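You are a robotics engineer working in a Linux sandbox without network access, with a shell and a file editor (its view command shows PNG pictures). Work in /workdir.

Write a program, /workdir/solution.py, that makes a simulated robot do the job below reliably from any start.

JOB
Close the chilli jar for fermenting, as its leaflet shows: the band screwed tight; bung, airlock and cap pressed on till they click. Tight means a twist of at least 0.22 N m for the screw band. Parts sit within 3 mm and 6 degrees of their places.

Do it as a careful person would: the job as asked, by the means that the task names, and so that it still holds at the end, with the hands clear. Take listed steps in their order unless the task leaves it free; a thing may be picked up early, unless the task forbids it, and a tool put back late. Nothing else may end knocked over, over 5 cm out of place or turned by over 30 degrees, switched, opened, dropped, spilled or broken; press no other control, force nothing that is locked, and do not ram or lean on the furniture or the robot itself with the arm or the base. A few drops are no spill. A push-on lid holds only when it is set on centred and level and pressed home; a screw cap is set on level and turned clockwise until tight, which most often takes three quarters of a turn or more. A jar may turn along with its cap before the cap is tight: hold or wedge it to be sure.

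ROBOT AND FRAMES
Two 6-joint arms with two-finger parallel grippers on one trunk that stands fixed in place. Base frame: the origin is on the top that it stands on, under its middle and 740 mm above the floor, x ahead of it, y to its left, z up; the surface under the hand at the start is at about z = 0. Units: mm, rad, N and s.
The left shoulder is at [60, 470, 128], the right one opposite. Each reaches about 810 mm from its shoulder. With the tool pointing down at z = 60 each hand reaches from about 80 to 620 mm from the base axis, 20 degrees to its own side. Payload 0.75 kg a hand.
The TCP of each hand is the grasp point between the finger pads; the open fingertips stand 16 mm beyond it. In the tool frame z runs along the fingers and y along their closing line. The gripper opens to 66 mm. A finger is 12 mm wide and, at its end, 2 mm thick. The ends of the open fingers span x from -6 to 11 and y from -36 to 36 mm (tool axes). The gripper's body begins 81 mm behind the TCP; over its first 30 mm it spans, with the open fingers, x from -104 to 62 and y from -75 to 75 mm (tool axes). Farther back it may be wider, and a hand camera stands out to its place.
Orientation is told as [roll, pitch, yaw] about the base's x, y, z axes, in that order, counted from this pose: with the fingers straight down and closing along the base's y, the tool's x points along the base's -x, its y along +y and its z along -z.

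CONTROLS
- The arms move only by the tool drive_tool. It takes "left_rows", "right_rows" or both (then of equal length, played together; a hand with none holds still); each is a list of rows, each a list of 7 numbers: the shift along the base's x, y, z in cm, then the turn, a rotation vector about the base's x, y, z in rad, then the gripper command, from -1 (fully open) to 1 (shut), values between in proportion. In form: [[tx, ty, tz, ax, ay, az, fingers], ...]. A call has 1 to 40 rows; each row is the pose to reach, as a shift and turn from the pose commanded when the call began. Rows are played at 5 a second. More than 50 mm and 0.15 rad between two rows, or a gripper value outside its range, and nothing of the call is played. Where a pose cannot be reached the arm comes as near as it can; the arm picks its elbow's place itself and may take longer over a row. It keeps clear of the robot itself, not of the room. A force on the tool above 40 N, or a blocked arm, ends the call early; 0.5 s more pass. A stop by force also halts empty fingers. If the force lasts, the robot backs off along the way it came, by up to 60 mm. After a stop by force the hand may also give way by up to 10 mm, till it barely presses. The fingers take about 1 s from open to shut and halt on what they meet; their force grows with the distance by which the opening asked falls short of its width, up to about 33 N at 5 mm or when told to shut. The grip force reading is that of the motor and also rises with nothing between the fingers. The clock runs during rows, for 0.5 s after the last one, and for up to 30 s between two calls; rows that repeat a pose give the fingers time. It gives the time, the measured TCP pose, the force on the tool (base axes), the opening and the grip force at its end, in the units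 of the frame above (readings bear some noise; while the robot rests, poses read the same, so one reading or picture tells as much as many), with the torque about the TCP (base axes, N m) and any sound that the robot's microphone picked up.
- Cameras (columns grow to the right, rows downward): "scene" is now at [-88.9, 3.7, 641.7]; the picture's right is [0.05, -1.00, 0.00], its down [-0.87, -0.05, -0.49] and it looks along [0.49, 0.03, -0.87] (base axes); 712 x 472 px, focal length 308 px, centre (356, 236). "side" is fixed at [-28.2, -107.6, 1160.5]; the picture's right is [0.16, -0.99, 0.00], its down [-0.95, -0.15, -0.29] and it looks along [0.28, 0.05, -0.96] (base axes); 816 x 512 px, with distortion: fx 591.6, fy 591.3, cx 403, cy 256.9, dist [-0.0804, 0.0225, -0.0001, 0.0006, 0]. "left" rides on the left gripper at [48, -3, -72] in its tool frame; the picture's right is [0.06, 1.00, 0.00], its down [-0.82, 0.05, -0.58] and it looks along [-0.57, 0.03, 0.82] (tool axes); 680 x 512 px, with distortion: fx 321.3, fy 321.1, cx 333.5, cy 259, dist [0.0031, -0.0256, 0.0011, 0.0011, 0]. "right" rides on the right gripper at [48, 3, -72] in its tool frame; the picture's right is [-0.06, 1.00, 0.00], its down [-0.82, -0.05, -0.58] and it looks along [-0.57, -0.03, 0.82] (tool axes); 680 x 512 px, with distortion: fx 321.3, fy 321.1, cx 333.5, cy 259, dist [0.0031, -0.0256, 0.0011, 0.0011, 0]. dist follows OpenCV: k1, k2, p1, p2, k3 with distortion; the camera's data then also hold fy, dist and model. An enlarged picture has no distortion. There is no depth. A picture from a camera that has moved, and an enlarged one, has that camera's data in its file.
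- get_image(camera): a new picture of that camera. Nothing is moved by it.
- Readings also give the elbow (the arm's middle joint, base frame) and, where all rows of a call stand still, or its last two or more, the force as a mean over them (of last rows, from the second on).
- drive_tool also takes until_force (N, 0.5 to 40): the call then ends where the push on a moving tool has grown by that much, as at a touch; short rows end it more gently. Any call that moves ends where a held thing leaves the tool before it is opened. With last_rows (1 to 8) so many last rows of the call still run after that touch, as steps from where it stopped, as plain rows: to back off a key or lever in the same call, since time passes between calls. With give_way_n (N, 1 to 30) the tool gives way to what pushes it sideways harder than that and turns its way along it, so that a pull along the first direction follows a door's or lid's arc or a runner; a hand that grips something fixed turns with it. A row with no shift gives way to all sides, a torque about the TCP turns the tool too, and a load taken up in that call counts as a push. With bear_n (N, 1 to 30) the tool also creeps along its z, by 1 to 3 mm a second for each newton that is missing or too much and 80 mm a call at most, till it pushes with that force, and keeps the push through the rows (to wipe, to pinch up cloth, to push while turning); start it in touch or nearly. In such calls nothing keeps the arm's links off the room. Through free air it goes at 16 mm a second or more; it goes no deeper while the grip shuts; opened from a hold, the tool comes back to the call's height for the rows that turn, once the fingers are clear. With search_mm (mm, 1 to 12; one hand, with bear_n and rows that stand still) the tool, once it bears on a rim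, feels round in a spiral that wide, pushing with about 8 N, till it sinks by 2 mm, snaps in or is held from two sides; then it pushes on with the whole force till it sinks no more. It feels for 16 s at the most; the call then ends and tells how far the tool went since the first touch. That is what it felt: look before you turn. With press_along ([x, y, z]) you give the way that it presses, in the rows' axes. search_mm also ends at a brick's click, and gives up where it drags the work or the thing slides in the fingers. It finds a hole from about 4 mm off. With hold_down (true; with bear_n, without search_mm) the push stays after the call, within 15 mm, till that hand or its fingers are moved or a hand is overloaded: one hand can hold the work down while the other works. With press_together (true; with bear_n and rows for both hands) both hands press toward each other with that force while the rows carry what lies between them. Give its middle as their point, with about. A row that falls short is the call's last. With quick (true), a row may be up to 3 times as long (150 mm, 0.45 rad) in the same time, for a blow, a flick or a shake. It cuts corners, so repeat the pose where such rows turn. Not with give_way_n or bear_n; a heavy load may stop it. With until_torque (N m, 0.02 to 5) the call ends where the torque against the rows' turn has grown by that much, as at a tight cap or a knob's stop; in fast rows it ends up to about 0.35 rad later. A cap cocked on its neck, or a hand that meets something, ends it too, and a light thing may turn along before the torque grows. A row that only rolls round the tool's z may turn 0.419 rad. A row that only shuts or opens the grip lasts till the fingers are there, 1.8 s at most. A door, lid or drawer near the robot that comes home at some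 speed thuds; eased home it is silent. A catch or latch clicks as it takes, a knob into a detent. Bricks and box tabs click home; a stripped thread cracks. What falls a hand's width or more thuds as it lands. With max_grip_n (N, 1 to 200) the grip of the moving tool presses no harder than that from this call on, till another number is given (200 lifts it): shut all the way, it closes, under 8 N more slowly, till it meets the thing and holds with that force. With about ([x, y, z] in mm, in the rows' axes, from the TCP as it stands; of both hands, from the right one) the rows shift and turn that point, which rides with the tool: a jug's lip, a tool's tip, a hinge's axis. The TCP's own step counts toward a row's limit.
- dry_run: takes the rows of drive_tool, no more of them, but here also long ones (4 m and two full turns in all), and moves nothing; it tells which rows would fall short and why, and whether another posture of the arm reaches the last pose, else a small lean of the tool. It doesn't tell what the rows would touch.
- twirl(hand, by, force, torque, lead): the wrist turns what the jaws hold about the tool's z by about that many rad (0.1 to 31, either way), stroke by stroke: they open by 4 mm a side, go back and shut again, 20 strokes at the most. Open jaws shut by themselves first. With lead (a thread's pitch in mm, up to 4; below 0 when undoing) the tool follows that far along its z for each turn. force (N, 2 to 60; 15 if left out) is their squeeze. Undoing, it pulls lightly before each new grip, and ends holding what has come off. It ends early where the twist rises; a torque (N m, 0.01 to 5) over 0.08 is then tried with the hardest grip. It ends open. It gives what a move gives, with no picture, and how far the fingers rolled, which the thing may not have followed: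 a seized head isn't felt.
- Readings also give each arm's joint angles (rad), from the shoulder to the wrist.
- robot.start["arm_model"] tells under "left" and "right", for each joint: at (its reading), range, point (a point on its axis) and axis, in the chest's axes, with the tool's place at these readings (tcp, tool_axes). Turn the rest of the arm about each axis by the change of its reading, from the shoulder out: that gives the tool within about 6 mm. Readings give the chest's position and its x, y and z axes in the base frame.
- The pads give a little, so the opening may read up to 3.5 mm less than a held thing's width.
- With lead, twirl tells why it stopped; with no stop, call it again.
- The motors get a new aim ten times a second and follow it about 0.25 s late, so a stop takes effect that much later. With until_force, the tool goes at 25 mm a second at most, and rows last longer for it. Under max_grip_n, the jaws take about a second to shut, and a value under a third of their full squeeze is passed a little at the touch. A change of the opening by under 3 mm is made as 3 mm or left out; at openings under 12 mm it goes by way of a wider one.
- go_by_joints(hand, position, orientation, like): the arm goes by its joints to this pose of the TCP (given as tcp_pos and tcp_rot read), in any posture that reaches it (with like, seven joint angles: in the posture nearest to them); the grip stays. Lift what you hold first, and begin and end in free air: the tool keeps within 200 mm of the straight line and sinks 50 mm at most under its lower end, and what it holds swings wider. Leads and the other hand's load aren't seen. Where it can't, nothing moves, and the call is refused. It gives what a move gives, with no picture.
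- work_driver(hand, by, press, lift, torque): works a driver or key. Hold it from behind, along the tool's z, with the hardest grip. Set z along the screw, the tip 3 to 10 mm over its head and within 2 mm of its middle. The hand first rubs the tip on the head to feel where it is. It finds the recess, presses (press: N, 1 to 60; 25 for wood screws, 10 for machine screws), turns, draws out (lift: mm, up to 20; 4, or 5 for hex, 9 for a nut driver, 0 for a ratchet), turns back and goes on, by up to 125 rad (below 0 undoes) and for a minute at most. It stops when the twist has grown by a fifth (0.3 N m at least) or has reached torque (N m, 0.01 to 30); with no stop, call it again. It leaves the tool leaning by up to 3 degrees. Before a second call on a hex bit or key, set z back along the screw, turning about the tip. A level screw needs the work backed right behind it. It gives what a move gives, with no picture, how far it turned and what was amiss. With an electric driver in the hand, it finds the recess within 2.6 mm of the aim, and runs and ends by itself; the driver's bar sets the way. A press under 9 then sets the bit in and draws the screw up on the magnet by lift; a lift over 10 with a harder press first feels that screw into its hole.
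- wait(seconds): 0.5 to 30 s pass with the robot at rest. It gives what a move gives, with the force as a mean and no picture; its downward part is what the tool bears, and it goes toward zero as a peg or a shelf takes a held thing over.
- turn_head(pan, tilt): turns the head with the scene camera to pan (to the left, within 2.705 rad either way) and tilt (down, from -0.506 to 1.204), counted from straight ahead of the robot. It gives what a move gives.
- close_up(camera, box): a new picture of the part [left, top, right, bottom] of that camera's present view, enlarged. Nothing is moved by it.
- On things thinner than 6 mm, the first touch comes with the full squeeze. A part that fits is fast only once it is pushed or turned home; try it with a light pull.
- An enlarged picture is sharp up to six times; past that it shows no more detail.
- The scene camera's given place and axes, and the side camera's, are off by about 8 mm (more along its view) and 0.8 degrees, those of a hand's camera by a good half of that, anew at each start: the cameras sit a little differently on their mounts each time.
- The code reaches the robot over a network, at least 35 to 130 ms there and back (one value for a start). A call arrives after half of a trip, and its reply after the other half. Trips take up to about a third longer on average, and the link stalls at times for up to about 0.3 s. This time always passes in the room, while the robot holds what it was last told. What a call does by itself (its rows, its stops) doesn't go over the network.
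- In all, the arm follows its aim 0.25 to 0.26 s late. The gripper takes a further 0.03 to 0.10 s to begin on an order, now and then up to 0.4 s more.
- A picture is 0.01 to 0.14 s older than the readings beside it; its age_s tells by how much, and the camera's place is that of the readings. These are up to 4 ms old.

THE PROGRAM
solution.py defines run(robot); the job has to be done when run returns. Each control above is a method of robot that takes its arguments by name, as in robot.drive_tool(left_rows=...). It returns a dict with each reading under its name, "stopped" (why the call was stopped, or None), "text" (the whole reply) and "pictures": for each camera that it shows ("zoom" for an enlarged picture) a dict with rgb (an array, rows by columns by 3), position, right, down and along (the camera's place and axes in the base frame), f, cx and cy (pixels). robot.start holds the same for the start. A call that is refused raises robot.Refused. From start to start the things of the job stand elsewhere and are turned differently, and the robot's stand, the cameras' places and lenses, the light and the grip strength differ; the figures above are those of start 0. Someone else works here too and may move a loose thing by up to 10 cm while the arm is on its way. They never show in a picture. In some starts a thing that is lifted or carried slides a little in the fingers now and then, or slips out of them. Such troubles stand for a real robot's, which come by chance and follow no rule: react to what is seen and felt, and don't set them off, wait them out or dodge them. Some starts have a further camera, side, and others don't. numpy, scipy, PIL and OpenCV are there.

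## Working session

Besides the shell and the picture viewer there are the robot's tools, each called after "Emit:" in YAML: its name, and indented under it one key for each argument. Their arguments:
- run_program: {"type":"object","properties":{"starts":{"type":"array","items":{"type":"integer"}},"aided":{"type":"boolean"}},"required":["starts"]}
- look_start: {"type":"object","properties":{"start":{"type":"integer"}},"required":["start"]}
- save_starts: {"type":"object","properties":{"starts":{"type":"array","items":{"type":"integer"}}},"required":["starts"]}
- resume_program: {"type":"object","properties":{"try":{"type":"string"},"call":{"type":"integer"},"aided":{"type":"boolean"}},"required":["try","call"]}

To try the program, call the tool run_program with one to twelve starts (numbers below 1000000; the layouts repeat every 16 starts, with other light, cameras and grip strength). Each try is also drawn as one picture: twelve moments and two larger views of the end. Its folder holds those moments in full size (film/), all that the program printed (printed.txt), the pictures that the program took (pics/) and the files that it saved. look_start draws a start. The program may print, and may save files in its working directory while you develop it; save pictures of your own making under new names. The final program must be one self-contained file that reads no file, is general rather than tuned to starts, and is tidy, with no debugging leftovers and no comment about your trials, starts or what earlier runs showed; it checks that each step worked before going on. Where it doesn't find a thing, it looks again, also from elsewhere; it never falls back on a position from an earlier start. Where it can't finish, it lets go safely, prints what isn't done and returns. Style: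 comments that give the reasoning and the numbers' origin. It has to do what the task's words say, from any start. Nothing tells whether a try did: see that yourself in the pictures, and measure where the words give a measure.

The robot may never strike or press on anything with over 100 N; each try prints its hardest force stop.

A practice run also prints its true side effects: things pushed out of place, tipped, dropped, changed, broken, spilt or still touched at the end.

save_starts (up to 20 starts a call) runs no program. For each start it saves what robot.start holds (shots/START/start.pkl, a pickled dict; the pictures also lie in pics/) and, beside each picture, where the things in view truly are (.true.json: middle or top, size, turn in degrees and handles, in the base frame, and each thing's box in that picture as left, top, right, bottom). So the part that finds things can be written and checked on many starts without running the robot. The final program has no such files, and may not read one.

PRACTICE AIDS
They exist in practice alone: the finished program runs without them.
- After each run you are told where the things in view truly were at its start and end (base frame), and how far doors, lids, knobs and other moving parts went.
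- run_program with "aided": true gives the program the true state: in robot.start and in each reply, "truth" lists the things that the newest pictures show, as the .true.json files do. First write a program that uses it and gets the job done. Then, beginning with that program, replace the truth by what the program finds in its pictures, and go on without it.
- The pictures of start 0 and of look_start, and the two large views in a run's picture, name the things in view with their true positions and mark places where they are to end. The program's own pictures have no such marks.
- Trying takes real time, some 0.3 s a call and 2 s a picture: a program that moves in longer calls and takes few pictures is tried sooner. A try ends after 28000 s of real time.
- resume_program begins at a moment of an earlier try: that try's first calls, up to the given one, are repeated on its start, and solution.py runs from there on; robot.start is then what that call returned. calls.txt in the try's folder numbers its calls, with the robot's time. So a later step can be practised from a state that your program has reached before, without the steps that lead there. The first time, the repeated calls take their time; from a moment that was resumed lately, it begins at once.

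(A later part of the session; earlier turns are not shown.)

```bash
cd /workdir && for s in 137 138; do echo == $s; tail -22 runs/054_start$s/log.txt | cut -c1-220; done; grep -a -B12 -A3 "heard=thud" runs/054_start138/log.txt | cut -c1-200
```

```text
== 137
  #543 t848 l n2 [  0.91  -2.17 -18.71]  p [286.9, 144.1, 214.3] F [1.6, 0.6, 2.5] T [0.13, 0.06, -0.04] w 38.2 16.4
  #544 t849 l n2 [ 0.53 -0.23 -4.92]  p [287.5, 143.6, 209.7] F [1.3, -0.5, 3.0] T [0.11, 0.1, -0.07] w 38.2 16.4
  #545 t851 l n6 [ 0.14  0.44 -4.02]  p [287.5, 143.3, 205.8] F [0.4, 0.4, 3.8] T [0.08, 0.12, -0.02] w 38.2 16.2
  #546 t852 l n6 [ 0.14  0.36 -2.58]  p [288.2, 143.4, 204.5] F [1.3, -1.2, 7.2] T [0.25, 0.11, 0.0] w 38.2 16.6
  #547 t854 l n6 [-0.52 -0.29 -1.07]  p [287.8, 143.9, 201.5] F [0.7, 1.6, 3.2] T [0.15, 0.01, -0.05] w 38.2 16.5
  #548 t856 l n6 [-0.01  0.03 -2.36]  p [287.6, 144.0, 198.7] F [1.2, -2.0, 4.7] T [0.21, 0.0, -0.1] w 38.2 15.9
  #549 t858 l n6 [ 0.87  0.54 -0.28]  p [287.8, 143.8, 198.5] F [0.7, -1.4, 7.4] T [0.21, -0.01, -0.06] w 38.2 16.3
  #550 t860 l n6 [-0.13  0.66 -1.04]  p [287.8, 143.9, 198.5] F [1.1, -0.9, 5.1] T [0.04, -0.04, 0.05] w 38.2 16.4
LOWER [ 0.4 -0.   0.6]
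  #551 t861 l n5 [ 1.24 -1.2   5.95]  p [287.8, 144.2, 198.6] F [-1.5, 2.3, -1.7] T [-0.1, -0.06, 0.03] w 38.2 15.9
  #552 t862 l n2 [0. 0. 0.]  p [287.7, 143.5, 199.0] F [1.2, -3.1, 2.0] T [0.14, -0.01, 0.03] w 47.2 0.1 heard: snap heard=snap
  #553 t864 l n4 [-7.94  3.47 45.62]  p [281.6, 147.5, 237.1] F [0.8, -0.1, -4.4] T [-0.1, -0.06, -0.09] w 47.2 0.1
CHECKPOINT 553 call 553
STEP cap t 863.8 cpu 60
  #554 t867 l n11 [ 7.57 -3.84 -6.77]  p [286.4, 143.7, 238.0] F [-5.5, 7.2, -3.5] T [-0.03, -0.1, 0.12] w 47.2 0.0
  #555 t868 l n6 [-0.32 -1.5  -0.6 ]  p [285.6, 141.8, 237.9] F [-4.4, 7.4, -3.5] T [-0.07, -0.09, 0.09] w 47.2 0.0
  #556 t870 l n2 [0. 0. 0.]  p [286.1, 141.3, 237.1] F [-3.5, 3.8, -2.5] T [-0.08, -0.01, 0.05] w 65.9 0.0
  v557 jar sup 0.65 sh 0.99 at [286.1 152.7   0.7] ax [ 0.  -0.  57.3] d [-0.2  0.2  0.6]
  v557 jar like 0.81
  #558 t874 l n16 [ 35.56 287.5   71.92]  p [326.5, 426.5, 312.0] F [5.9, -1.8, 3.4] T [-0.04, -0.11, -0.1] w 65.9 0.2
  #559 t876 l n6 [-21.48  40.08   6.08]  p [305.3, 466.5, 319.4] F [5.3, 0.5, 4.4] T [-0.06, -0.08, -0.15] w 65.9 0.1
END 876.1 cpu 61
== 138
  v534 jar like 0.70
AIM [347.3 146.5 181. ] mark [347.3 146.9  -0. ]
  #535 t840 l n2 [ -0.22  -3.29 -20.13]  p [350.8, 143.1, 209.3] F [0.6, -0.6, 3.1] T [0.01, 0.07, 0.09] w 37.8 19.0
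  #536 t840 l n2 [-0.88  1.36  2.46]  p [350.2, 142.6, 204.9] F [6.9, -6.7, 2.8] T [0.12, 0.06, 0.0] w 37.8 19.3
  #537 t842 l n6 [ 0.46  0.54 -3.96]  p [350.0, 143.0, 199.8] F [7.1, -8.3, 2.7] T [0.02, 0.08, -0.06] w 37.8 19.2
  #538 t844 l n6 [ 0.03 -0.14 -5.13]  p [350.0, 143.0, 195.1] F [7.3, -7.9, 1.8] T [0.09, 0.09, -0.08] w 37.8 19.3
  #539 t846 l n6 [-0.25 -0.51 -3.89]  p [350.0, 143.0, 193.8] F [6.6, -5.8, 5.6] T [0.08, 0.15, -0.03] w 37.8 19.3
  #540 t848 l n6 [ 0.52 -0.94 -6.45]  p [350.2, 143.0, 193.7] F [2.1, -1.9, 6.6] T [0.07, 0.18, -0.09] w 37.8 18.5
  #541 t849 l n6 [ 1.34 -1.58  4.55]  p [350.0, 143.4, 193.8] F [-5.6, 6.5, -2.8] T [-0.15, -0.05, 0.07] w 37.8 18.9
LOWER [-0.3  0.4  0.9]
  #542 t851 l n5 [-0.55  2.37  2.37]  p [350.7, 142.5, 194.2] F [5.6, -7.1, 6.2] T [0.09, 0.17, -0.07] w 37.8 19.1
  #543 t852 l n2 [0. 0. 0.]  p [350.4, 142.8, 194.2] F [1.5, -3.6, 1.2] T [-0.02, -0.09, -0.03] w 46.8 0.1 heard: snap heard=snap
  #544 t854 l n4 [ 1.15 -0.99 38.91]  p [349.3, 143.9, 233.7] F [-6.9, 7.4, -5.3] T [-0.05, -0.01, -0.05] w 46.8 0.1
CHECKPOINT 544 call 544
STEP cap t 853.5 cpu 75
  #545 t855 l n4 [ 2.18 -1.64  2.21]  p [351.9, 141.3, 236.0] F [-5.3, 5.4, -3.4] T [0.04, 0.12, 0.07] w 46.8 0.0
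  #546 t856 l n2 [0. 0. 0.]  p [352.6, 142.0, 236.1] F [-5.8, 7.1, -3.3] T [-0.07, -0.04, 0.0] w 65.8 0.0
  v547 jar sup 0.56 sh 0.98 at [347.2 146.6   0.3] ax [ 0.1  0.1 57.3] d [-0.3 -0.2  0.1]
  v547 jar like 0.78
  #548 t860 l n12 [-13.26 282.65  73.33]  p [343.3, 422.7, 312.0] F [6.5, -1.7, 3.7] T [0.0, -0.07, -0.14] w 65.8 0.1
  #549 t861 l n6 [-39.81  51.     4.79]  p [302.7, 472.8, 319.0] F [5.4, -0.8, 4.3] T [0.02, 0.08, -0.09] w 65.8 0.1
END 861.4 cpu 76
  v112 seal like 0.90
  #113 t175 l n2 [0. 0. 0.]  p [226.3, 402.5, 62.0] F [3.5, -2.1, 1.2] T [0.05, 0.07, 0.03] w 21.0 0.0
  #114 t176 l n2 [ -0.96   1.76 -13.09]  p [225.5, 403.2, 50.9] F [-0.6, -1.5, 2.7] T [0.09, 0.07, 0.07] w 21.0 0.2
  #115 t177 l n2 [  0.64   0.71 -11.59]  p [226.1, 404.0, 38.9] F [0.9, -2.7, 3.0] T [0.0, 0.12, 0.12] w 21.0 0.1
  #116 t178 l n2 [-0.96 -2.3  -4.07]  p [225.9, 403.2, 34.7] F [1.0, 1.8, 4.0] T [-0.01, 0.08, -0.06] w 21.0 0.1
  #117 t180 l n6 [ 0.16  0.99 -1.38]  p [225.9, 403.1, 33.2] F [0.6, -1.1, 2.9] T [0.05, 0.09, 0.08] w 21.0 0.0
LOWER [ 0.2 -0.1 -0.1]
  #118 t182 l n4 [0. 0. 0.] {'max_grip_n': 10} p [225.9, 403.9, 32.1] F [-1.3, -0.7, 2.2] T [0.03, -0.09, 0.06] w 3.4 7.9
  #119 t184 l n6 [ 4.78 -0.94 40.78]  p [225.1, 404.3, 68.3] F [-0.5, -0.2, -4.4] T [-0.05, -0.04, -0.08] w 3.4 7.9
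CHECKPOINT 119 call 119
STEP seal t 184.0 cpu 35
SETON seal q [ 0.83  0.36  1.44 -0.05  1.32 -0.72]
  #120 t187 l n13 [ 132.57 -206.51  117.72]  p [342.0, 255.6, 188.6] F [3.9, -3.3, 1.0] T [0.0, 0.09, -0.02] w 0.8 0.1 heard: thud stopped in row 11 (left hand): the held thing left the tool; the comm
TROUBLE the seal has left the fingers
  #121 t188 l n2 [0. 0. 0.]  p [341.5, 255.4, 188.6] F [-1.7, -0.6, 0.1] T [-0.06, -0.11, 0.05] w 14.0 0.1
CHECKPOINT 121 call 121
```

```bash
cd /workdir && cat src/g_bench.py
```

```text
# ---------------------------------------------------------------- what stands where

# In the leaflet's order. The numbers follow from the sections above.
#   seat, rim:     the height of its place above the jar's foot, and the height that it has to clear on the way in
#   loose:         how far above that place it comes to rest before it is pressed or screwed home
#   slack:         how far off the jar's axis it may sit: the task's 3 mm, less a margin where nothing centres it;
#                  the float is kept within 3 mm by the airlock's wall
#   width, grip:   what the fingers span, and the height on the part that their tips reach down to
#   squeeze, lean: the grip's force, and how far in degrees the tool may lean to the part's axis at the jar
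#   waist:         height and diameter at which it is taken when it lies on its side or upside down
#   tips:          the opening that sets both fingertips on its top face, if it has to be pressed or tightened;
#                  the cap is pressed at its middle, as the tall airlock would lever the bung out under a push aside
# The rubber parts squash: the bung is held lightly, and the seal by its wall, so that both stay round.
Part = namedtuple('Part', 'seat rim loose slack width grip squeeze lean waist tips')
PARTS = {
    'weight': Part(80, 106.5, 0, 2.2, 14, 14.5, 20, 0, (5, 37), None),
    'seal': Part(104, 106.5, 0, 2.5, 3.4, 1.5, 10, 0, None, None),
    'insert': Part(104, 108, 0, 3, 26, 10, 20, 20, (6.5, 52), None),
    'band': Part(95, 112, 5, 3, 60, 6, 33, 0, (10, 60), 50),
    'bung': Part(113, 121, 2.5, 3, 23, 10.5, 3, 50, (13, 23), 15),
    'airlock': Part(115, 131, 2, 3, 32, 42, 33, 80, (42, 32), 27),
    'float': Part(138, 181, 0, 6, 20, 30, 12, 50, (22, 20), None),
    'cap': Part(172.5, 181, 2.5, 3, 39, 3.5, 20, 50, (6.5, 39), 4),
}
PUSH_FITS = ('bung', 'airlock', 'cap')
RAILS = 16  # the height of the rails on which the seal is laid out
LEANING = 0.4  # the slope of a part with one side on another part or on the jar's rim
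SPINS = pose(spin(Z, np.radians(np.arange(0, 360, 15))))


class Thing:
    def __init__(self, name):
        self.name, self.shape, self.part = name, SHAPES[name], PARTS.get(name)
        self.pose, self.mark, self.sure = None, None, False
        self.level = 0.0  # the height of what it rests on, if that is known
        self.perched = False  # it lies askew or on something unknown, so its pose is only as it was seen
        self.proud = None  # once it is in its seat: how much higher than home
        self.carried = False
        self.bias = np.zeros(3)  # how far beside the jar's axis, as it is seen, the part has been felt to belong
        self.home = False  # it is fast, and has been seen in its seat since
        self.former, self.mistaken = None, []  # its last known spot; spots where it turned out not to be
        # Slopes of its axis at rest, the usual one first. The airlock cannot stand on its stem, nor the weight on its knob.
        self.slopes = {'jar': [0], 'seal': [0], 'airlock': [np.pi / 2, np.pi], 'insert': [0, np.pi],
                       'weight': [0, 2.3]}.get(name, [0, np.pi, np.pi / 2])

    @property
    def aloft(self):
        """Whether it lies on the jar, but not in its seat."""
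        return self.perched and self.middle[2] > 60

    @property
    def astray(self):
        return self.aloft or self.pose is None and self.carried

    @property
    def middle(self):
        return apply(self.pose, self.shape.middle[None])[0]

    @property
    def top(self):
        return self.pose[2, 3] + self.shape.depth(angle(self.pose[:3, 2], -Z))

    def corners(self, T=None, margin=0.0):
        ring = (self.shape.radius + margin) * SPINS[::3, :3, 0]
        return apply(self.pose if T is None else T, np.vstack([ring - Z * margin, ring + Z * (self.shape.height + margin)]))

    def posts(self):
        if self.name == 'jar':
            return [(*self.pose[:2, 3], 38, 86), (*self.pose[:2, 3], 28, 107)]
        shape = self.shape
        if abs(self.pose[2, 2]) > 0.9:
            return [(*self.middle[:2], shape.radius, self.top)]
        n = int(shape.height / shape.radius) + 1
        spots = apply(self.pose, np.outer((np.arange(n) + 0.5) / n * shape.height, Z))
        return [(x, y, np.hypot(shape.radius, shape.height / n / 2), self.top) for x, y, _ in spots]

    def at_rest(self, axis):
        """The direction nearest to this one that its axis can have at rest."""
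        slope = min(self.slopes, key=lambda slope: abs(slope - angle(axis, Z)))
        return unit(axis * [1, 1, 0]) * np.sin(slope) + Z * np.cos(slope)


class Bench:
    """What stands where on the table, as far as the pictures have shown."""

    def __init__(self, survey, arms):
        self.survey, self.arms = survey, arms
        self.things = {name: Thing(name) for name in SHAPES}
        self.jar = self.things['jar']
        self.restack()
        self.aids = []  # posts for the wooden holder and the seal's rest
        self.bare = None  # on the grid: how much like the empty mat it looks
        self.spots = []  # where things have surely stood
        self.open = norm(GRID, axis=-1) > 60  # all but the feet of the mast and the arms
        for arm in arms:
            self.open &= norm(GRID[..., :2] - arm.chain.shoulder[:2], axis=-1) > 110

    def standing(self, *but):
        held = [arm.held for arm in self.arms]
        return [thing for thing in self.things.values() if thing.pose is not None and thing not in (*held, *but)]

    def fitted(self):
        return [thing for thing in self.things.values() if thing.proud is not None]

    def room(self, *but):
        """The parts and the holder are set out to be got at, so there is a hand's room around them."""
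        # The seal's rest is lower than its rails, so that fingers can get at the seal.
        posts = [(x, y, radius, top - 4 * (top == RAILS)) for x, y, radius, top in self.aids]
        posts += [post for thing in self.standing(*but) for post in thing.posts()]
        (_, right), (far, left) = self.extent()
        # A part that is lost or askew may be standing on the jar.
        tops = [thing.part.rim + thing.shape.height for thing in self.things.values() if thing.astray]
        return Room(posts, far + 40, (right - 100, left + 250), max([self.jar.shape.top, *tops]) + 20)

    def extent(self):
        """The corners of the box in which the job's things have been seen; at first, all of the grid."""
        spots = self.spots if len(self.spots) > 4 else GRID[[0, -1], [0, -1], :2]
        return np.min(spots, 0), np.max(spots, 0)

    def free_spots(self, thing):
        """The roomiest spot of bare mat for the part in each patch between the arms, and in one before each arm."""
        reach = thing.shape.span / 2
        # Beside the jar there has to be room for the hand's body, too.
        gap = np.min([norm(GRID - [x, y, 0], axis=-1) - radius - 20 * (top > 80) for x, y, radius, top in self.room(thing).posts], 0)
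        gap = np.minimum(gap - reach, 40) - 100 * (1 - cv2.blur(self.bare, (int(2 * reach / CELL) + 10,) * 2))
        for near in [*itertools.product((110, 180, 250, 320), (-70, 0, 70)), (240, 200), (240, -200)]:
            off = np.abs(GRID[..., :2] - near).max(-1)
            best = np.unravel_index(np.where(off < 35, gap - off / 5, -np.inf).argmax(), gap.shape)
            if gap[best] > 8:
                yield GRID[best], gap[best]

    def find_holder(self, views):
        """Note where the mat is bare, and the patch of wood between the arms whose edges fit the holder's best."""
        def seen(colour, height):
            return np.max([from_above(view, view.tint(colour), height) for view in views], 0)

        self.bare, holder, finds = seen('mat', 0), Holder(), [(0.25, None)]
        wood = cv2.GaussianBlur(seen('wood', 18), (0, 0), 20 / CELL) * self.open * (np.abs(GRID[..., 1]) < 270)
        for spot, view, R in itertools.product(peaks(wood, 3, 0.3, 90), views, SPINS[:12, :3, :3]):
            if in_view(view, holder, pose(R, spot)) > 0.6:
                for reach in (50, 10):
                    match, T = slide(view, holder, pose(R, spot), reach)
                    spot = view.on_level(view.project(T[:3, 3] + holder.middle), holder.middle[2]) - holder.middle
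                finds.append((match, pose(R, spot)))
        _, T = max(finds, key=lambda find: find[0])
        self.aids = [post for post in self.aids if post[3] == RAILS]
        for thing in self.standing():
            self.bare[norm((GRID - thing.middle)[..., :2], axis=-1) < thing.shape.span / 2 + 10] = 1  # once it is gone
            if thing.level == RAILS and thing.name == 'seal':
                self.aids = [(*thing.middle[:2], 46, RAILS)]
        if T is not None:
            self.aids += [(*(T[:2, 3] + step * T[:2, 0]), 31, 26) for step in (-44, -15, 15, 44)]
            self.spots += [T[:2, 3] + [85, 0], T[:2, 3] - [0, 100]]

    # ---- keeping the record

    def set_down(self, thing, T, level, doubt=300):
        """Note a thing's new place; one that stands upright on a known level serves as a landmark."""
        thing.pose, thing.level, thing.mark, thing.former = T, level, None, T[:3, 3] * [1, 1, 0]
        thing.perched, thing.proud = level is None, None
        if T[2, 2] > 0.99 and not thing.perched:
            thing.mark = self.survey.new_mark(thing.former + Z * level, doubt)
        self.restack()

    def seat(self, thing, proud):
        """Note a part in its seat. The jar slides easily, so after each touch it counts as a new landmark."""
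        thing.proud, thing.perched = proud, False
        self.set_down(self.jar, self.jar.pose, 0, doubt=2)

    def forget(self, thing):
        thing.pose, thing.mark, thing.proud, thing.perched = None, None, None, False
        self.restack()

    def doubt(self, thing):
        thing.mistaken.append(thing.middle)
        self.forget(thing)

    def restack(self):
        self.jar.shape = Stack([(thing.shape, thing.part.seat + thing.proud) for thing in self.fitted()])
        for thing in self.fitted():
            thing.pose = None if self.jar.pose is None else shifted(self.jar.pose, Z * (thing.part.seat + thing.proud))

    def adjust(self, view):
        self.survey.adjust()
        for thing in self.things.values():
            if thing.mark is not None:
                thing.pose = pose(origin=self.survey.marks[thing.mark])
        self.restack()
        self.furnish(view)

    def furnish(self, view):
        view.pose = self.survey.camera(view.camera, view.stance)
        view.solids = [(thing.shape, thing.pose) for thing in self.standing()]
        view.solids += [(arm.held.shape, arm.tool @ arm.hold) for arm in self.arms if arm.held]
        if self.jar.pose is not None:
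            view.solids.append((FILLING, self.jar.pose))
        return view

    # ---- measuring what is known

    def track(self, view, thing, slack=3.0):
        """Measure a thing near the place where it is expected."""
        scatter = self.survey.scatter(view, thing.middle, thing.mark)
        T = slide(view, thing.shape, thing.pose, min(3 * scatter + slack, 45))[1]
        found = fit(view, thing.shape, T, [scatter + 3] * 3 + [0.05 if abs(T[2, 2]) > 0.9 else 0.1] * 2)
        # The clear airlock has faint edges on the mat, but their directions still tell.
        if found.share > 0.2 and (found.support > 0.25 or likeness(view, thing.shape, found.pose) > 0.2):
            return found

    def sight(self, view):
        """Measure every landmark in the view, the largest first, as each narrows the search for the next."""
        self.furnish(view)
        seen = {}
        marks = [thing for thing in self.standing() if thing.mark is not None
                 and view.shows(thing.corners(), thing.shape).mean() > 0.5]
        for thing in sorted(marks, key=lambda thing: -thing.shape.span * view.scale(thing.middle)):
            found = thing.shape.span * view.scale(thing.middle) > 25 and self.track(view, thing)
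            if found:
                seen[thing] = inv(view.pose) @ found.pose, found
                self.survey.add(view, thing.mark, found, thing.shape.radius)
                self.adjust(view)
        return {thing: found._replace(pose=view.pose @ local) for thing, (local, found) in seen.items()}

    def settled(self, thing, found):
        """A fitted pose, drawn toward the known level and slope of the thing at rest."""
        T = found.pose
        if thing.perched:
            return T
        axis = T[:3, 2]
        want = thing.at_rest(axis)
        height = thing.level + thing.shape.depth(angle(want, Z))
        rows, pulls = [np.r_[T[2, :3], 0, 0] / 0.6], [(height - T[2, 3]) / 0.6]
        for about in (X, Y) if abs(want[2]) > 0.9 else [unit(np.cross(Z, axis))]:
            rows.append(np.r_[0, 0, 0, about @ T[:3, :2]] / 0.006)
            pulls.append(about @ swing(axis, want) / 0.006)
        rows = np.array(rows)
        step = np.linalg.solve(found.sureness + rows.T @ rows, rows.T @ pulls)
        return T @ pose(rot(np.r_[step[3:], 0]), step[:3])

    def turned_over(self, view, thing, T):
        """Note the thing end for end, if that explains more of the picture's edges than T does."""
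        other = T @ pose(DOWNWARD, Z * thing.shape.height)
        if not thing.perched and np.allclose(thing.at_rest(other[:3, 2]), other[:3, 2], atol=0.2):
            found = fit(view, thing.shape, slide(view, thing.shape, other, 8)[1], [3] * 3 + [0.05] * 2)
            # An edge in the right place agrees by 0.7 or so, one in the wrong place by 0.
            if found.share and np.subtract(*[(agreement(view, thing.shape, P)[1] - 0.25).sum() for P in (found.pose, T)]) > 10:
                self.set_down(thing, self.settled(thing, found), thing.level, doubt=3)
                return True
        return False

    # ---- finding what is not

    def grounded(self, view, thing, T):
        """Slide a fitted pose along the line of sight till something bears it; return that pose and level.

        A thing that leans has no level, nor has one that a hand sees well above all that is known to be there.
        """
        shape, middle = thing.shape, apply(T, thing.shape.middle[None])[0]
        leans = angle(T[:3, 2], thing.at_rest(T[:3, 2])) > 0.2
        axis = T[:3, 2] if leans else thing.at_rest(T[:3, 2])
        lift = shape.depth(angle(axis, Z)) + axis[2] * shape.height / 2
        doubt = 6 + view.f / view.scale(middle) ** 2 / shape.radius  # a pixel of its radius is so much in depth
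        posts = np.array([(0, 0, 9999, 0), *((x, y, radius - 9, top) for x, y, radius, top in self.aids),
                          *(post for other in self.standing(thing) if other.level == 0 for post in other.posts())])
        for level in sorted(set(posts[posts[:, 3] < 50, 3]), key=lambda level: abs(level + lift - middle[2])):
            spot = view.on_level(view.project(middle), level + lift) - Z * lift
            under = norm(posts[:, :2] - spot[:2], axis=1) < posts[:, 2] + 0.3 * shape.radius
            if posts[under, 3].max() == level:
                if view.camera != 'scene' and (leans or doubt < middle[2] - lift - level < 50):
                    return T, None
                return shape.resting(axis, spot), None if leans else level
        return None, None

    def take_stock(self, views):
        """See which landmarks are still in their places, and look for everything else."""
        seen = [thing for view in views for thing in self.sight(view)]
        for thing in self.standing(*seen):
            if thing.mark is not None:
                self.forget(thing)
        self.find_holder(views)
        # The large things first, as small ones may lie on them; of the white ones, which look alike, the plain finds.
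        for wary in (True, False):
            for thing in sorted(self.things.values(), key=lambda thing: -thing.shape.radius):
                white = thing.shape.colour == 'white'
                if thing.pose is None and (wary or white):
                    self.recognise(views, thing, plainly=wary and white)

    def on_jar(self, view, thing, jar, least):
        """Note a part that shows on the jar with this likeness at least, in its seat or perched askew.

        One that was set there is sought in its seat, one that was lost in any pose.
        """
        part, shape, foot = thing.part, thing.shape, jar[:3, 3]
        guesses = [(pose(origin=foot + Z * (part.seat + (thing.proud or 0))), 6)]
        if thing.pose is None:
            guesses += [(shape.resting(axis, foot + Z * part.rim), 30) for axis in directions([LEANING, *thing.slopes], 8)]
        for T, reach in guesses:
            found = fit(view, shape, slide(view, shape, T, reach)[1], [3, 3, 4, 0.1, 0.1])
            # Over the red filling a colour may not stand out; the jar's own edges give a support of 0.4 at most.
            if found.share and (likeness(view, shape, found.pose) > least or found.support > 0.5):
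                off = apply(inv(jar) @ found.pose, shape.middle[None])[0] - shape.middle - Z * part.seat
                log('CHECK', thing.name, off, np.degrees(angle(found.pose[:3, 2], Z)), thing.proud, likeness(view, shape, found.pose))
                # What has yet to be pressed or screwed home stands up to 8 mm proud.
                if norm(off[:2]) > part.slack or angle(found.pose[:3, 2], Z) > 0.12 or off[2] > 5 + 7 * bool(part.tips):
                    self.set_down(thing, found.pose, None)
                elif thing.proud is None:
                    self.seat(thing, max(off[2], 0) * bool(part.tips))
                return True
        return False

    def recognise(self, views, thing, reach=np.inf, least=-np.inf, plainly=False):
        """Look for the thing within this reach of its last known spot, and note the best find if it ranks above least."""
        area = self.open if thing.former is None else self.open & (norm(GRID - thing.former, axis=-1) < reach)
        alike = [other for other in self.standing(*self.fitted()) if other.shape.colour == thing.shape.colour]
        finds = []
        # True finds have a likeness of 0.4 (the glass jar) to 0.9. What is unusual ranks lower: an odd way of
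        # lying (one that fell may also lean), lying on another thing, far out from the others, or where it was not.
        for slopes, handicap in [(thing.slopes[:1], 0), (thing.slopes[1:] + [LEANING] * thing.carried, 0.12)][:2 - plainly]:
            for view in views if slopes and not any(find[0] > 0.5 for find in finds) else []:
                for score, found in search(self.furnish(view), thing.shape, area, slopes):
                    T, level = self.grounded(view, thing, found.pose)
                    if T is None or score < (0.55 if plainly else 0.33):
                        continue
                    middle = apply(T, thing.shape.middle[None])[0]
                    score -= handicap + 0.2 * (level != 0) + norm(middle[:2] - np.clip(middle[:2], *self.extent())) / 500
                    # A find on a thing of the same colour is that thing, unless this one may have fallen on its edge.
                    apart = min((norm((middle - other.middle)[:2]) - other.shape.radius for other in alike), default=np.inf)
                    if score > 0.15 and apart > (-5 if thing.carried else 5):
                        mistakes = sum(norm((middle - spot)[:2]) < 35 for spot in thing.mistaken)
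                        finds.append((score - 0.3 * mistakes, view, found, T, level))
        if not any(find[0] > least for find in finds):
            return False
        score, view, found, T, level = max(finds, key=lambda find: find[0])
        if thing.name == 'seal' and not (level or thing.carried) and view.tint_at('wood', thing.corners(T, -10)).mean() > 0.3:
            self.aids.append((*view.on_level(view.project(T[:3, 3]), RAILS)[:2], 46, RAILS))
            T, level = self.grounded(view, thing, found.pose)
        self.set_down(thing, T, level)
        thing.sure = score > 0.7 or thing is self.jar or view.camera != 'scene'
        if thing.sure:
            self.spots.append(thing.middle[:2])
        if thing.mark is not None:
            self.survey.add(view, thing.mark, found, thing.shape.radius)
            self.adjust(view)
        return True
```

```bash
cd /workdir && cat src/h_hands.py
```

```text
# ---------------------------------------------------------------- looking, picking and putting down

class Hands:
    """Both arms at the bench. One works at a time; the other waits above its own side."""

    def __init__(self, robot):
        self.robot, start = robot, robot.start
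        sides = ('left', 'right')
        chains = {side: Chain(start['arm_model'][side], np.array(start['chest position'])) for side in sides}
        mounts = {side: inv(tool_reading(start, side)) @ camera_pose(start['pictures'][side]) for side in sides}
        self.survey = Survey(chains, mounts)
        self.arms = [Arm(robot, side, self.survey) for side in sides]
        self.bench = Bench(self.survey, self.arms)
        robot.turn_head(pan=0.15, tilt=1.1)  # the table between the arms fills the picture
        self.head = robot.get_image(camera='scene')['pictures']['scene']

    # ---- getting about

    def travel(self, arm, T):
        """Go by way of the air above the jar; before coming down near it, see that it is still in its place."""
        jar = self.bench.jar
        *over, goal = self.bench.room().route(arm, self.survey.joints(arm.side, T))
        if jar.pose is not None and norm((T - jar.pose)[:2, 3]) < 280 and arm.chain.tool(over[-1])[2, 3] > T[2, 3] + 25:
            arm.travel(over)
            over, view = [], self.head_view(jar.corners(margin=60))
            if view.shows(jar.corners(), jar.shape).mean() > 0.7:
                self.measure(view, jar)
        arm.travel([*over, goal])

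    def park(self, arm):
        T = pose(DOWNWARD, arm.chain.shoulder + [240, 0, 190])
        if norm(arm.tool[:3, 3] - T[:3, 3]) > 60:
            self.travel(arm, T)

    def use(self, arm):
        for other in self.arms:
            if other is not arm:
                self.park(other)

    def calibrate(self, arm):
        """Look at the parts from differently turned and leaned poses, then at the hand's own fingers."""
        self.use(arm)
        arm.open_to(66)
        spots = np.array([thing.middle for thing in self.bench.standing() if thing.mark is not None])
        near = spots[np.argsort(norm(spots - arm.chain.shoulder, axis=1))[:5]]
        aim = (near.mean(0) + spots[0]) / 2 * [1, 1, 0]  # the first is the jar, where precision counts most
        out = unit((aim - arm.chain.shoulder) * [1, 1, 0])
        for yaw, lean in np.roll([(-1.5, 0.15), (0, -0.3), (0, 0.15), (1.5, 0.15)], len(arm.mishaps), axis=0):
            R = rot(Z * (np.arctan2(out[1], out[0]) + yaw)) @ rot(Y * lean) @ DOWNWARD
            sightline = R @ unit([-0.35, 0, 1])
            poses = np.array([pose(R, aim + sightline * height / sightline[2] - R @ HAND_CAMERA - out * nearer)
                              for nearer in (0, 30, -30, 60, -60, 90, -90, 130, -130, 180, 240) for height in (250, 290, 330)])
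            q = self.survey.joints(arm.side, poses)
            good = (arm.chain.spare(q) > 0.05) & (self.bench.room().clearance(arm, q, 66) > 40)
            if good.any():
                self.travel(arm, poses[good.argmax()])
                self.bench.sight(arm.look())
        arm.open_to(30)
        fingers = Fingers(arm.width)
        view = arm.look(apply(arm.tool, fingers.edges(None)[0] * [1.2, 1.2, 1] + Z * 4))
        view.blocked[:] = 0
        found = fit(view, fingers, slide(view, fingers, arm.tool, 5)[1], [2.5] * 3 + [0.02] * 3)
        # Sound sightings agree nearly all, a dozen or more; a landmark that has been moved leads the rest astray.
        sound = found.support > 0.35 and self.survey.accord(arm.side) >= 5
        if sound:
            self.survey.add_fingers(view, found)
        else:
            self.survey.unlearn(arm.side)
        self.bench.adjust(view)
        self.bench.take_stock(self.head_views(TILES))
        if not sound:
            raise Trouble("the %s hand's pictures do not agree" % arm.side)
        return True

    def lookout(self, arm, spot, distances=(220, 280, 350, 450)):
        """Cost and tool pose for a look at this spot from above, well clear of everything."""
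        options = [(distance / 100 + 2 * abs(lean - 0.3), R, distance) for distance in distances for lean in (0.3, 0.55, 0, -0.3)
                   for R in SPINS[::2, :3, :3] @ rot(Y * lean) @ DOWNWARD]
        poses = np.array([pose(R, spot - R @ (HAND_CAMERA + unit([-0.6, 0, 0.8]) * distance)) for _, R, distance in options])
        q = self.survey.joints(arm.side, poses)
        room, eyes = self.bench.room(), apply(poses, HAND_CAMERA[None])
        sightlines = spot + (eyes - spot) * np.linspace(0.25, 1, 12)[:, None]
        good = (arm.chain.spare(q) > 0.05) & (room.clearance(arm, q, 66) > 35) & (poses[:, 2, 3] > room.overhead)
        cost = np.array([option[0] for option in options]) + 0.3 * np.abs(q - arm.q).sum(1)
        cost += 3 * (room.gap(sightlines, np.full(12, 10.0)) < 0)
        return np.where(good, cost, np.inf).min(), poses[np.where(good, cost, np.inf).argmin()]

    def look_down(self, spot):
        """Bring the handiest free arm's camera over this spot."""
        cost, T, arm = min(((*self.lookout(arm, spot), arm) for arm in self.arms if not arm.held), key=lambda each: each[0])
        if cost < np.inf:
            self.use(arm)
            arm.open_to(66)
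            self.travel(arm, T)
            return arm

    # ---- finding

    def head_view(self, points):
        """An enlarged picture of these points from the head, with the arms marked as blocked."""
        box = frame_box(self.head, View(self.head, 'scene', None).project(points))
        picture = self.robot.close_up(camera='scene', box=box)['pictures']['zoom']
        view = self.bench.furnish(View(picture, 'scene', camera_pose(picture)))
        for arm in self.arms:
            for centre, radius in zip(*arm_balls(arm, arm.q, arm.width, arm.load)):
                pixel = np.clip(view.project(centre), -9999, 9999).astype(int).tolist()
                cv2.circle(view.blocked, pixel, int(min((radius + 8) * view.scale(centre), 999)), 1, -1)
        return view

    def head_views(self, spots):
        """Pictures of 310 x 370 mm of the table around each spot, with the arms out of the way."""
        for arm in self.arms:
            self.park(arm)
        return [self.head_view(np.array(list(itertools.product((x - 155, x + 155), (y - 185, y + 185), [20]))))
                for x, y in spots]

    def find(self, thing):
        """Search ever more widely for a thing whose place is not known, and look at it from near by."""
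        def in_views(views, **limits):
            return self.bench.recognise(views, thing, **limits) and self.inspect(thing)

        def from_hand(spot):
            arm = self.look_down(np.r_[spot, 0])
            return arm and in_views([arm.look()])

        last = [] if thing.former is None else [thing.former[:2]]
        if not (last and in_views(self.head_views(last), reach=150, least=0.2) or in_views(self.head_views(TILES))
                or thing.carried and self.find_on_jar(thing) or any(map(from_hand, last + TILES))):
            raise Trouble('the %s is nowhere to be seen' % thing.name)

    def find_on_jar(self, thing):
        """A part that has left the fingers may have come down on the jar."""
        jar = self.bench.jar
        arm = self.look_down(jar.pose[:3, 3] + Z * thing.part.rim)
        view = arm and arm.look(jar.corners(margin=35))
        return arm and self.bench.on_jar(view, thing, self.measure(view, jar), 0.4)

    def inspect(self, thing):
        """Make sure from near by that a doubtful find is the part, and of how it lies."""
        arm = not thing.sure and self.look_down(thing.middle)
        if arm:
            spot, view = thing.middle, arm.look(thing.corners(margin=35))
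            self.bench.sight(view)
            self.bench.forget(thing)
            if not self.bench.recognise([view], thing, 70):
                thing.mistaken.append(spot)
        return thing.pose is not None

    def measure(self, view, thing, slack=3.0):
        """The thing's pose in this view; if it is not where it was, it is noted as moved."""
        bench = self.bench
        found = bench.sight(view).get(thing) or bench.track(view, thing, slack)
        if not found or likeness(view, thing.shape, found.pose) < 0.12:
            (bench.forget if thing is bench.jar else bench.doubt)(thing)  # only a part may have been a shadow
            raise Trouble('the %s is not where it was' % thing.name)
        return bench.settled(thing, found)

    # ---- choosing hand and grasp

    def cheapest(self, arm, stations, width, room, handicap=0):
        """Cost and first pose of the best of several alternatives; stations are the tool poses that each passes."""
        q = self.survey.joints(arm.side, np.array(stations))
        spare = arm.chain.spare(q).min(0)
        cost = np.full(len(spare), np.inf)
        good = spare > 0.02
        if good.any():
            gap = room.clearance(arm, q[:, good], width).min(0)
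            cost[good] = np.where(gap > 2, 30 / np.maximum(gap, 1), np.inf) + 0.3 / (spare[good] + 0.1)
            cost[good] += 0.25 * np.abs(q[0, good, 5]) + 0.5 * np.abs(q[0, good, 3])
            # What has gone wrong once is tried another way.
            cost += handicap + 2 * sum(norm(q[0] - mishap, axis=1) < 0.5 for mishap in arm.mishaps)
        return cost.min(), stations[0][cost.argmin()]

    def grasps(self, thing, T):
        """The ways to take the thing at the pose T: for each arm and each lean of the tool to its axis, the best."""
        bench, part = self.bench, thing.part
        room = bench.room(thing, *([bench.jar, *bench.fitted()] if thing.aloft else []))
        slope = np.degrees(angle(T[:3, 2], Z))
        level = T[2, 3] - thing.shape.depth(np.radians(slope))
        # The fingers close along a level line, or 15 degrees off it if the hand is in a tight spot.
        slant = np.abs((T @ SPINS)[:, 2, 1])
        starts, handicap = (T @ SPINS)[slant < 0.3], 15 * slant[slant < 0.3]
        for arm, lean in itertools.product(self.arms, range(-180, 180, 10)):
            R = rot(Y * np.radians(lean)) @ DOWNWARD
            if slope < 30 and abs(lean) <= part.lean:
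                width, tip = part.width, Z * (part.grip + 0.06 * abs(lean))
                tip = tip + Y * (thing.shape.radius - width / 2) * (thing.name == 'seal')
            elif part.waist and abs(abs(lean) - slope) < 55:
                width, tip = part.waist[1], Z * part.waist[0] + R[:, 2] * min(thing.shape.height / 5, 6)
                # The fingertip is 10 mm wide; leaning, its corner has to stay off the table.
                low = apply(T, tip[None])[0, 2] - level - 5 * np.sin(np.radians(abs(abs(lean) - slope)))
                tip = tip - R[:, 2] * max(1.5 - low, 0)
            else:
                continue
            # The band will turn with the wrist, so its axis is the tool's own.
            hold = inv(pose(R, tip - R @ (TIP * (Z if thing.name == 'band' else 1))))
            tools = starts @ inv(hold)
            stations = [tools, tools @ pose(origin=-Z * 70), shifted(tools, Z * 35)]
            cost, tool = self.cheapest(arm, stations, opening(width), room, handicap)
            if cost < np.inf:
                yield Grasp(cost + 0.06 * min(abs(lean), 45) + 0.01 * abs(lean), arm, hold, width, tool)

    def placing(self, grasp, goals, rise, room):
        """Cost and tool pose for setting a part, held so, at the best of these goals."""
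        tools = goals @ inv(grasp.hold)
        return self.cheapest(grasp.arm, [tools, shifted(tools, Z * rise)], min(grasp.width + 8, Arm.WIDEST), room)

    # ---- picking

    def approach(self, thing, grasp):
        """Come near in two steps, measuring the thing anew at each; return the tool pose that takes it."""
        arm, tool = grasp.arm, grasp.tool
        self.use(arm)
        arm.open_to(66)
        self.travel(arm, tool @ pose(origin=-Z * 70))
        for back in (30, 17):
            view = arm.look(thing.corners(margin=8) if back < 30 else None)
            T, planned = self.measure(view, thing, back / 2), tool @ grasp.hold
            if back < 30 and self.bench.turned_over(view, thing, T):
                raise Trouble('the %s lies the other way round' % thing.name)
            if thing.perched or abs(T[2, 2]) < 0.87:
                tool = turned(tool, swing(planned[:3, 2], T[:3, 2]), planned[:3, 3])
            tool = shifted(tool, T[:3, 3] - planned[:3, 3])
            if back < 30:
                arm.open_to(opening(grasp.width))
            arm.go(tool @ pose(origin=-Z * back), back / 20)
        return tool

    def pick(self, thing, grasp):
        arm = grasp.arm
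        tool = self.approach(thing, grasp)
        arm.go(tool @ pose(origin=-Z * 6), 1.5)
        arm.go(shifted(tool, Z * 1.5), 0.8)
        arm.lower(tool)
        arm.squeeze(thing.part.squeeze)
        if not 0.5 * grasp.width < arm.width < grasp.width + 4:
            raise Trouble('the fingers have not closed on the %s' % thing.name)
        arm.held, arm.hold, arm.span, arm.fumbles = thing, grasp.hold, grasp.width, 0
        thing.mark, thing.carried, thing.perched = None, True, False
        arm.go(shifted(arm.tool, Z * 35), 5)

    def see_hold(self, arm, view):
        """Measure how the part really sits between the fingers; it may have slid across their line, or swung about it."""
        def refit(guess, reach):
            found = fit(view, shape, slide(view, shape, guess, reach, line)[1], [2, 0.8, 2, 0.08, 0.08])
            # Seen edge-on, the top rim would fit any straight edge behind it.
            edge_on = found.share and abs((view.eye - found.pose[:3, 3]) @ found.pose[:3, 2] - shape.height) < 14
            return NO_FIT if edge_on else found

        shape, held, line = arm.held.shape, arm.tool @ arm.hold, arm.tool[:3, 1]
        if arm.held.name == 'bung':  # the pads give by some 0.7 mm, the rest is the rubber's
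            shape = Squashed(shape, arm.hold[1, :3], min((arm.width + 0.7) / arm.span, 1))
        self.bench.furnish(view)
        pivot = apply(arm.tool, TIP[None] - Z * 3)[0]
        # A slide along the line of sight changes only its size in the picture, so several depths are tried.
        fits = [refit(held, 0), *(refit(shifted(held, unit(pivot - view.eye) * depth), 8) for depth in range(-9, 10, 3))]
        # Against a busy background any pose finds edges, so one far from the last has to be clearly the better.
        found = max(fits, key=lambda each: each.support - 0.015 * norm((each.pose - held)[:3, 3]) if each.share else -1)
        if found.support < 0.4:
            swung = max((refit(turned(held, line * turn, pivot), 15) for turn in (0, -0.25, 0.25, -0.5, 0.5, -0.8, 0.8)),
                        key=lambda each: each.support)
            found = swung if swung.support > found.support + 0.15 else found
        if found.support > 0.25:
            arm.hold = inv(arm.tool) @ found.pose
            self.bench.furnish(view)
            if angle(found.pose[:3, 2], held[:3, 2]) > 0.2:
                raise Trouble('the %s has swung in the fingers' % arm.held.name)
        return found.support > 0.25

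    def aligned(self, arm, tool, origin, axis=Z):
        """The tool pose near this one that puts the held part's origin and axis here."""
        T = tool @ arm.hold
        return shifted(turned(tool, swing(T[:3, 2], axis), T[:3, 3]), origin - T[:3, 3])

    def let_go(self, arm):
        """Open by 4 mm a side, or to 14 mm (below 12 the gripper goes by way of a wider opening), and draw back."""
        arm.relax()
        arm.held = None
        arm.open_to(max(arm.span + 8, 14))
        arm.go(arm.tool @ pose(origin=-Z * 40), 5)

    def put_down(self, arm, tool, rest):
        """Set the held part on the table, in the pose rest."""
        thing = arm.held
        self.travel(arm, shifted(tool, Z * 35))
        self.see_hold(arm, arm.look(thing.corners(arm.tool @ arm.hold, 8)))
        tool = self.aligned(arm, tool, rest[:3, 3], rest[:3, 2])
        arm.go(shifted(tool, Z * 7), 1.5)
        arm.lower(tool)
        self.bench.set_down(thing, rest, 0, doubt=3)
        self.let_go(arm)

    def recover(self):
        """After a mishap: note what has been lost, and get the fingers clear of what they were at."""
        for arm in self.arms:
            if arm.held and arm.empty:
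                arm.held.former = (arm.tool @ arm.hold)[:3, 3] * [1, 1, 0]
                self.bench.forget(arm.held)
                arm.held = None
            arm.fumbles += 1
            arm.mishaps.append(arm.q)
            arm.relax()
            if not arm.held and arm.grip == 1:
                arm.open_to(max(arm.width + 8, 14))
            if arm.tool[2, 3] < self.bench.room().overhead + 40:
                arm.glide(shifted(arm.tool, Z * 40) if arm.held else arm.tool @ pose(origin=-Z * 40))


HAND_CAMERA = np.array([48.0, 0, -72])  # in the tool frame
TILES = list(itertools.product((150, 380), (115, 400, -170)))  # middles of overlapping pictures of the table


def opening(width):
    return min(width + 18, Arm.WIDEST)
```

```bash
cd /workdir && cat build.py; head -12 runs/054_start128/calls.txt | cut -c1-300; ls runs/054_start128 | head -20; grep -n "log(" src/*.py | cut -c1-120
```

```text
import glob,sys
src=''.join(open(f).read() for f in sorted(glob.glob('/workdir/src/[a-z]_*.py')))
open('/workdir/dev/main.py','w').write(src.rstrip()+'\n')
a=sys.argv[1:]
if a and a[0]=='final':open('/workdir/solution.py','w').write(src.rstrip()+'\n')
elif a:
    res=None if a[0]=='dev' else '%s/ck_%03d.pkl'%(glob.glob('/workdir/runs/%s*'%a[0])[0].split('/')[-1],int(a[1]))
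    open('/workdir/solution.py','w').write(src+open('/workdir/dev/hooks.py').read()+'\nRESUME=%r;UPTO=%r\n'%(res,a[2] if len(a)>2 else None))
1 1.2 s turn_head
2 1.3 s get_image
3 3.6 s drive_tool
4 3.7 s close_up
5 3.8 s close_up
6 4.0 s close_up
7 4.1 s close_up
8 4.3 s close_up
9 4.4 s close_up
10 25.6 s drive_tool
11 30.6 s drive_tool
12 32.5 s drive_tool
calls.txt
ck_063.pkl
ck_083.pkl
ck_105.pkl
ck_108.pkl
ck_126.pkl
ck_143.pkl
ck_146.pkl
ck_167.pkl
ck_184.pkl
ck_187.pkl
ck_203.pkl
ck_231.pkl
ck_267.pkl
ck_271.pkl
ck_298.pkl
ck_317.pkl
ck_336.pkl
ck_339.pkl
ck_360.pkl
src/c_vision.py:93:            self.tints['mat'] = ramp(np.abs(np.log(light)), 0.5, 0.3) * ramp(saturation, 0.35, 0.25)
src/g_bench.py:302:                log('CHECK', thing.name, off, np.degrees(angle(found.pose[:3, 2], Z)), thing.proud, l
src/i_job.py:198:                log('press', force, arm.tool[2, 3] - tool[2, 3])
src/i_job.py:220:            log('twist', round(turn, 2), arm.torque[2], round(arm.tool[2, 3] - tool[2, 3] + thing.proud
src/i_job.py:245:        log('LEFT', left)
```

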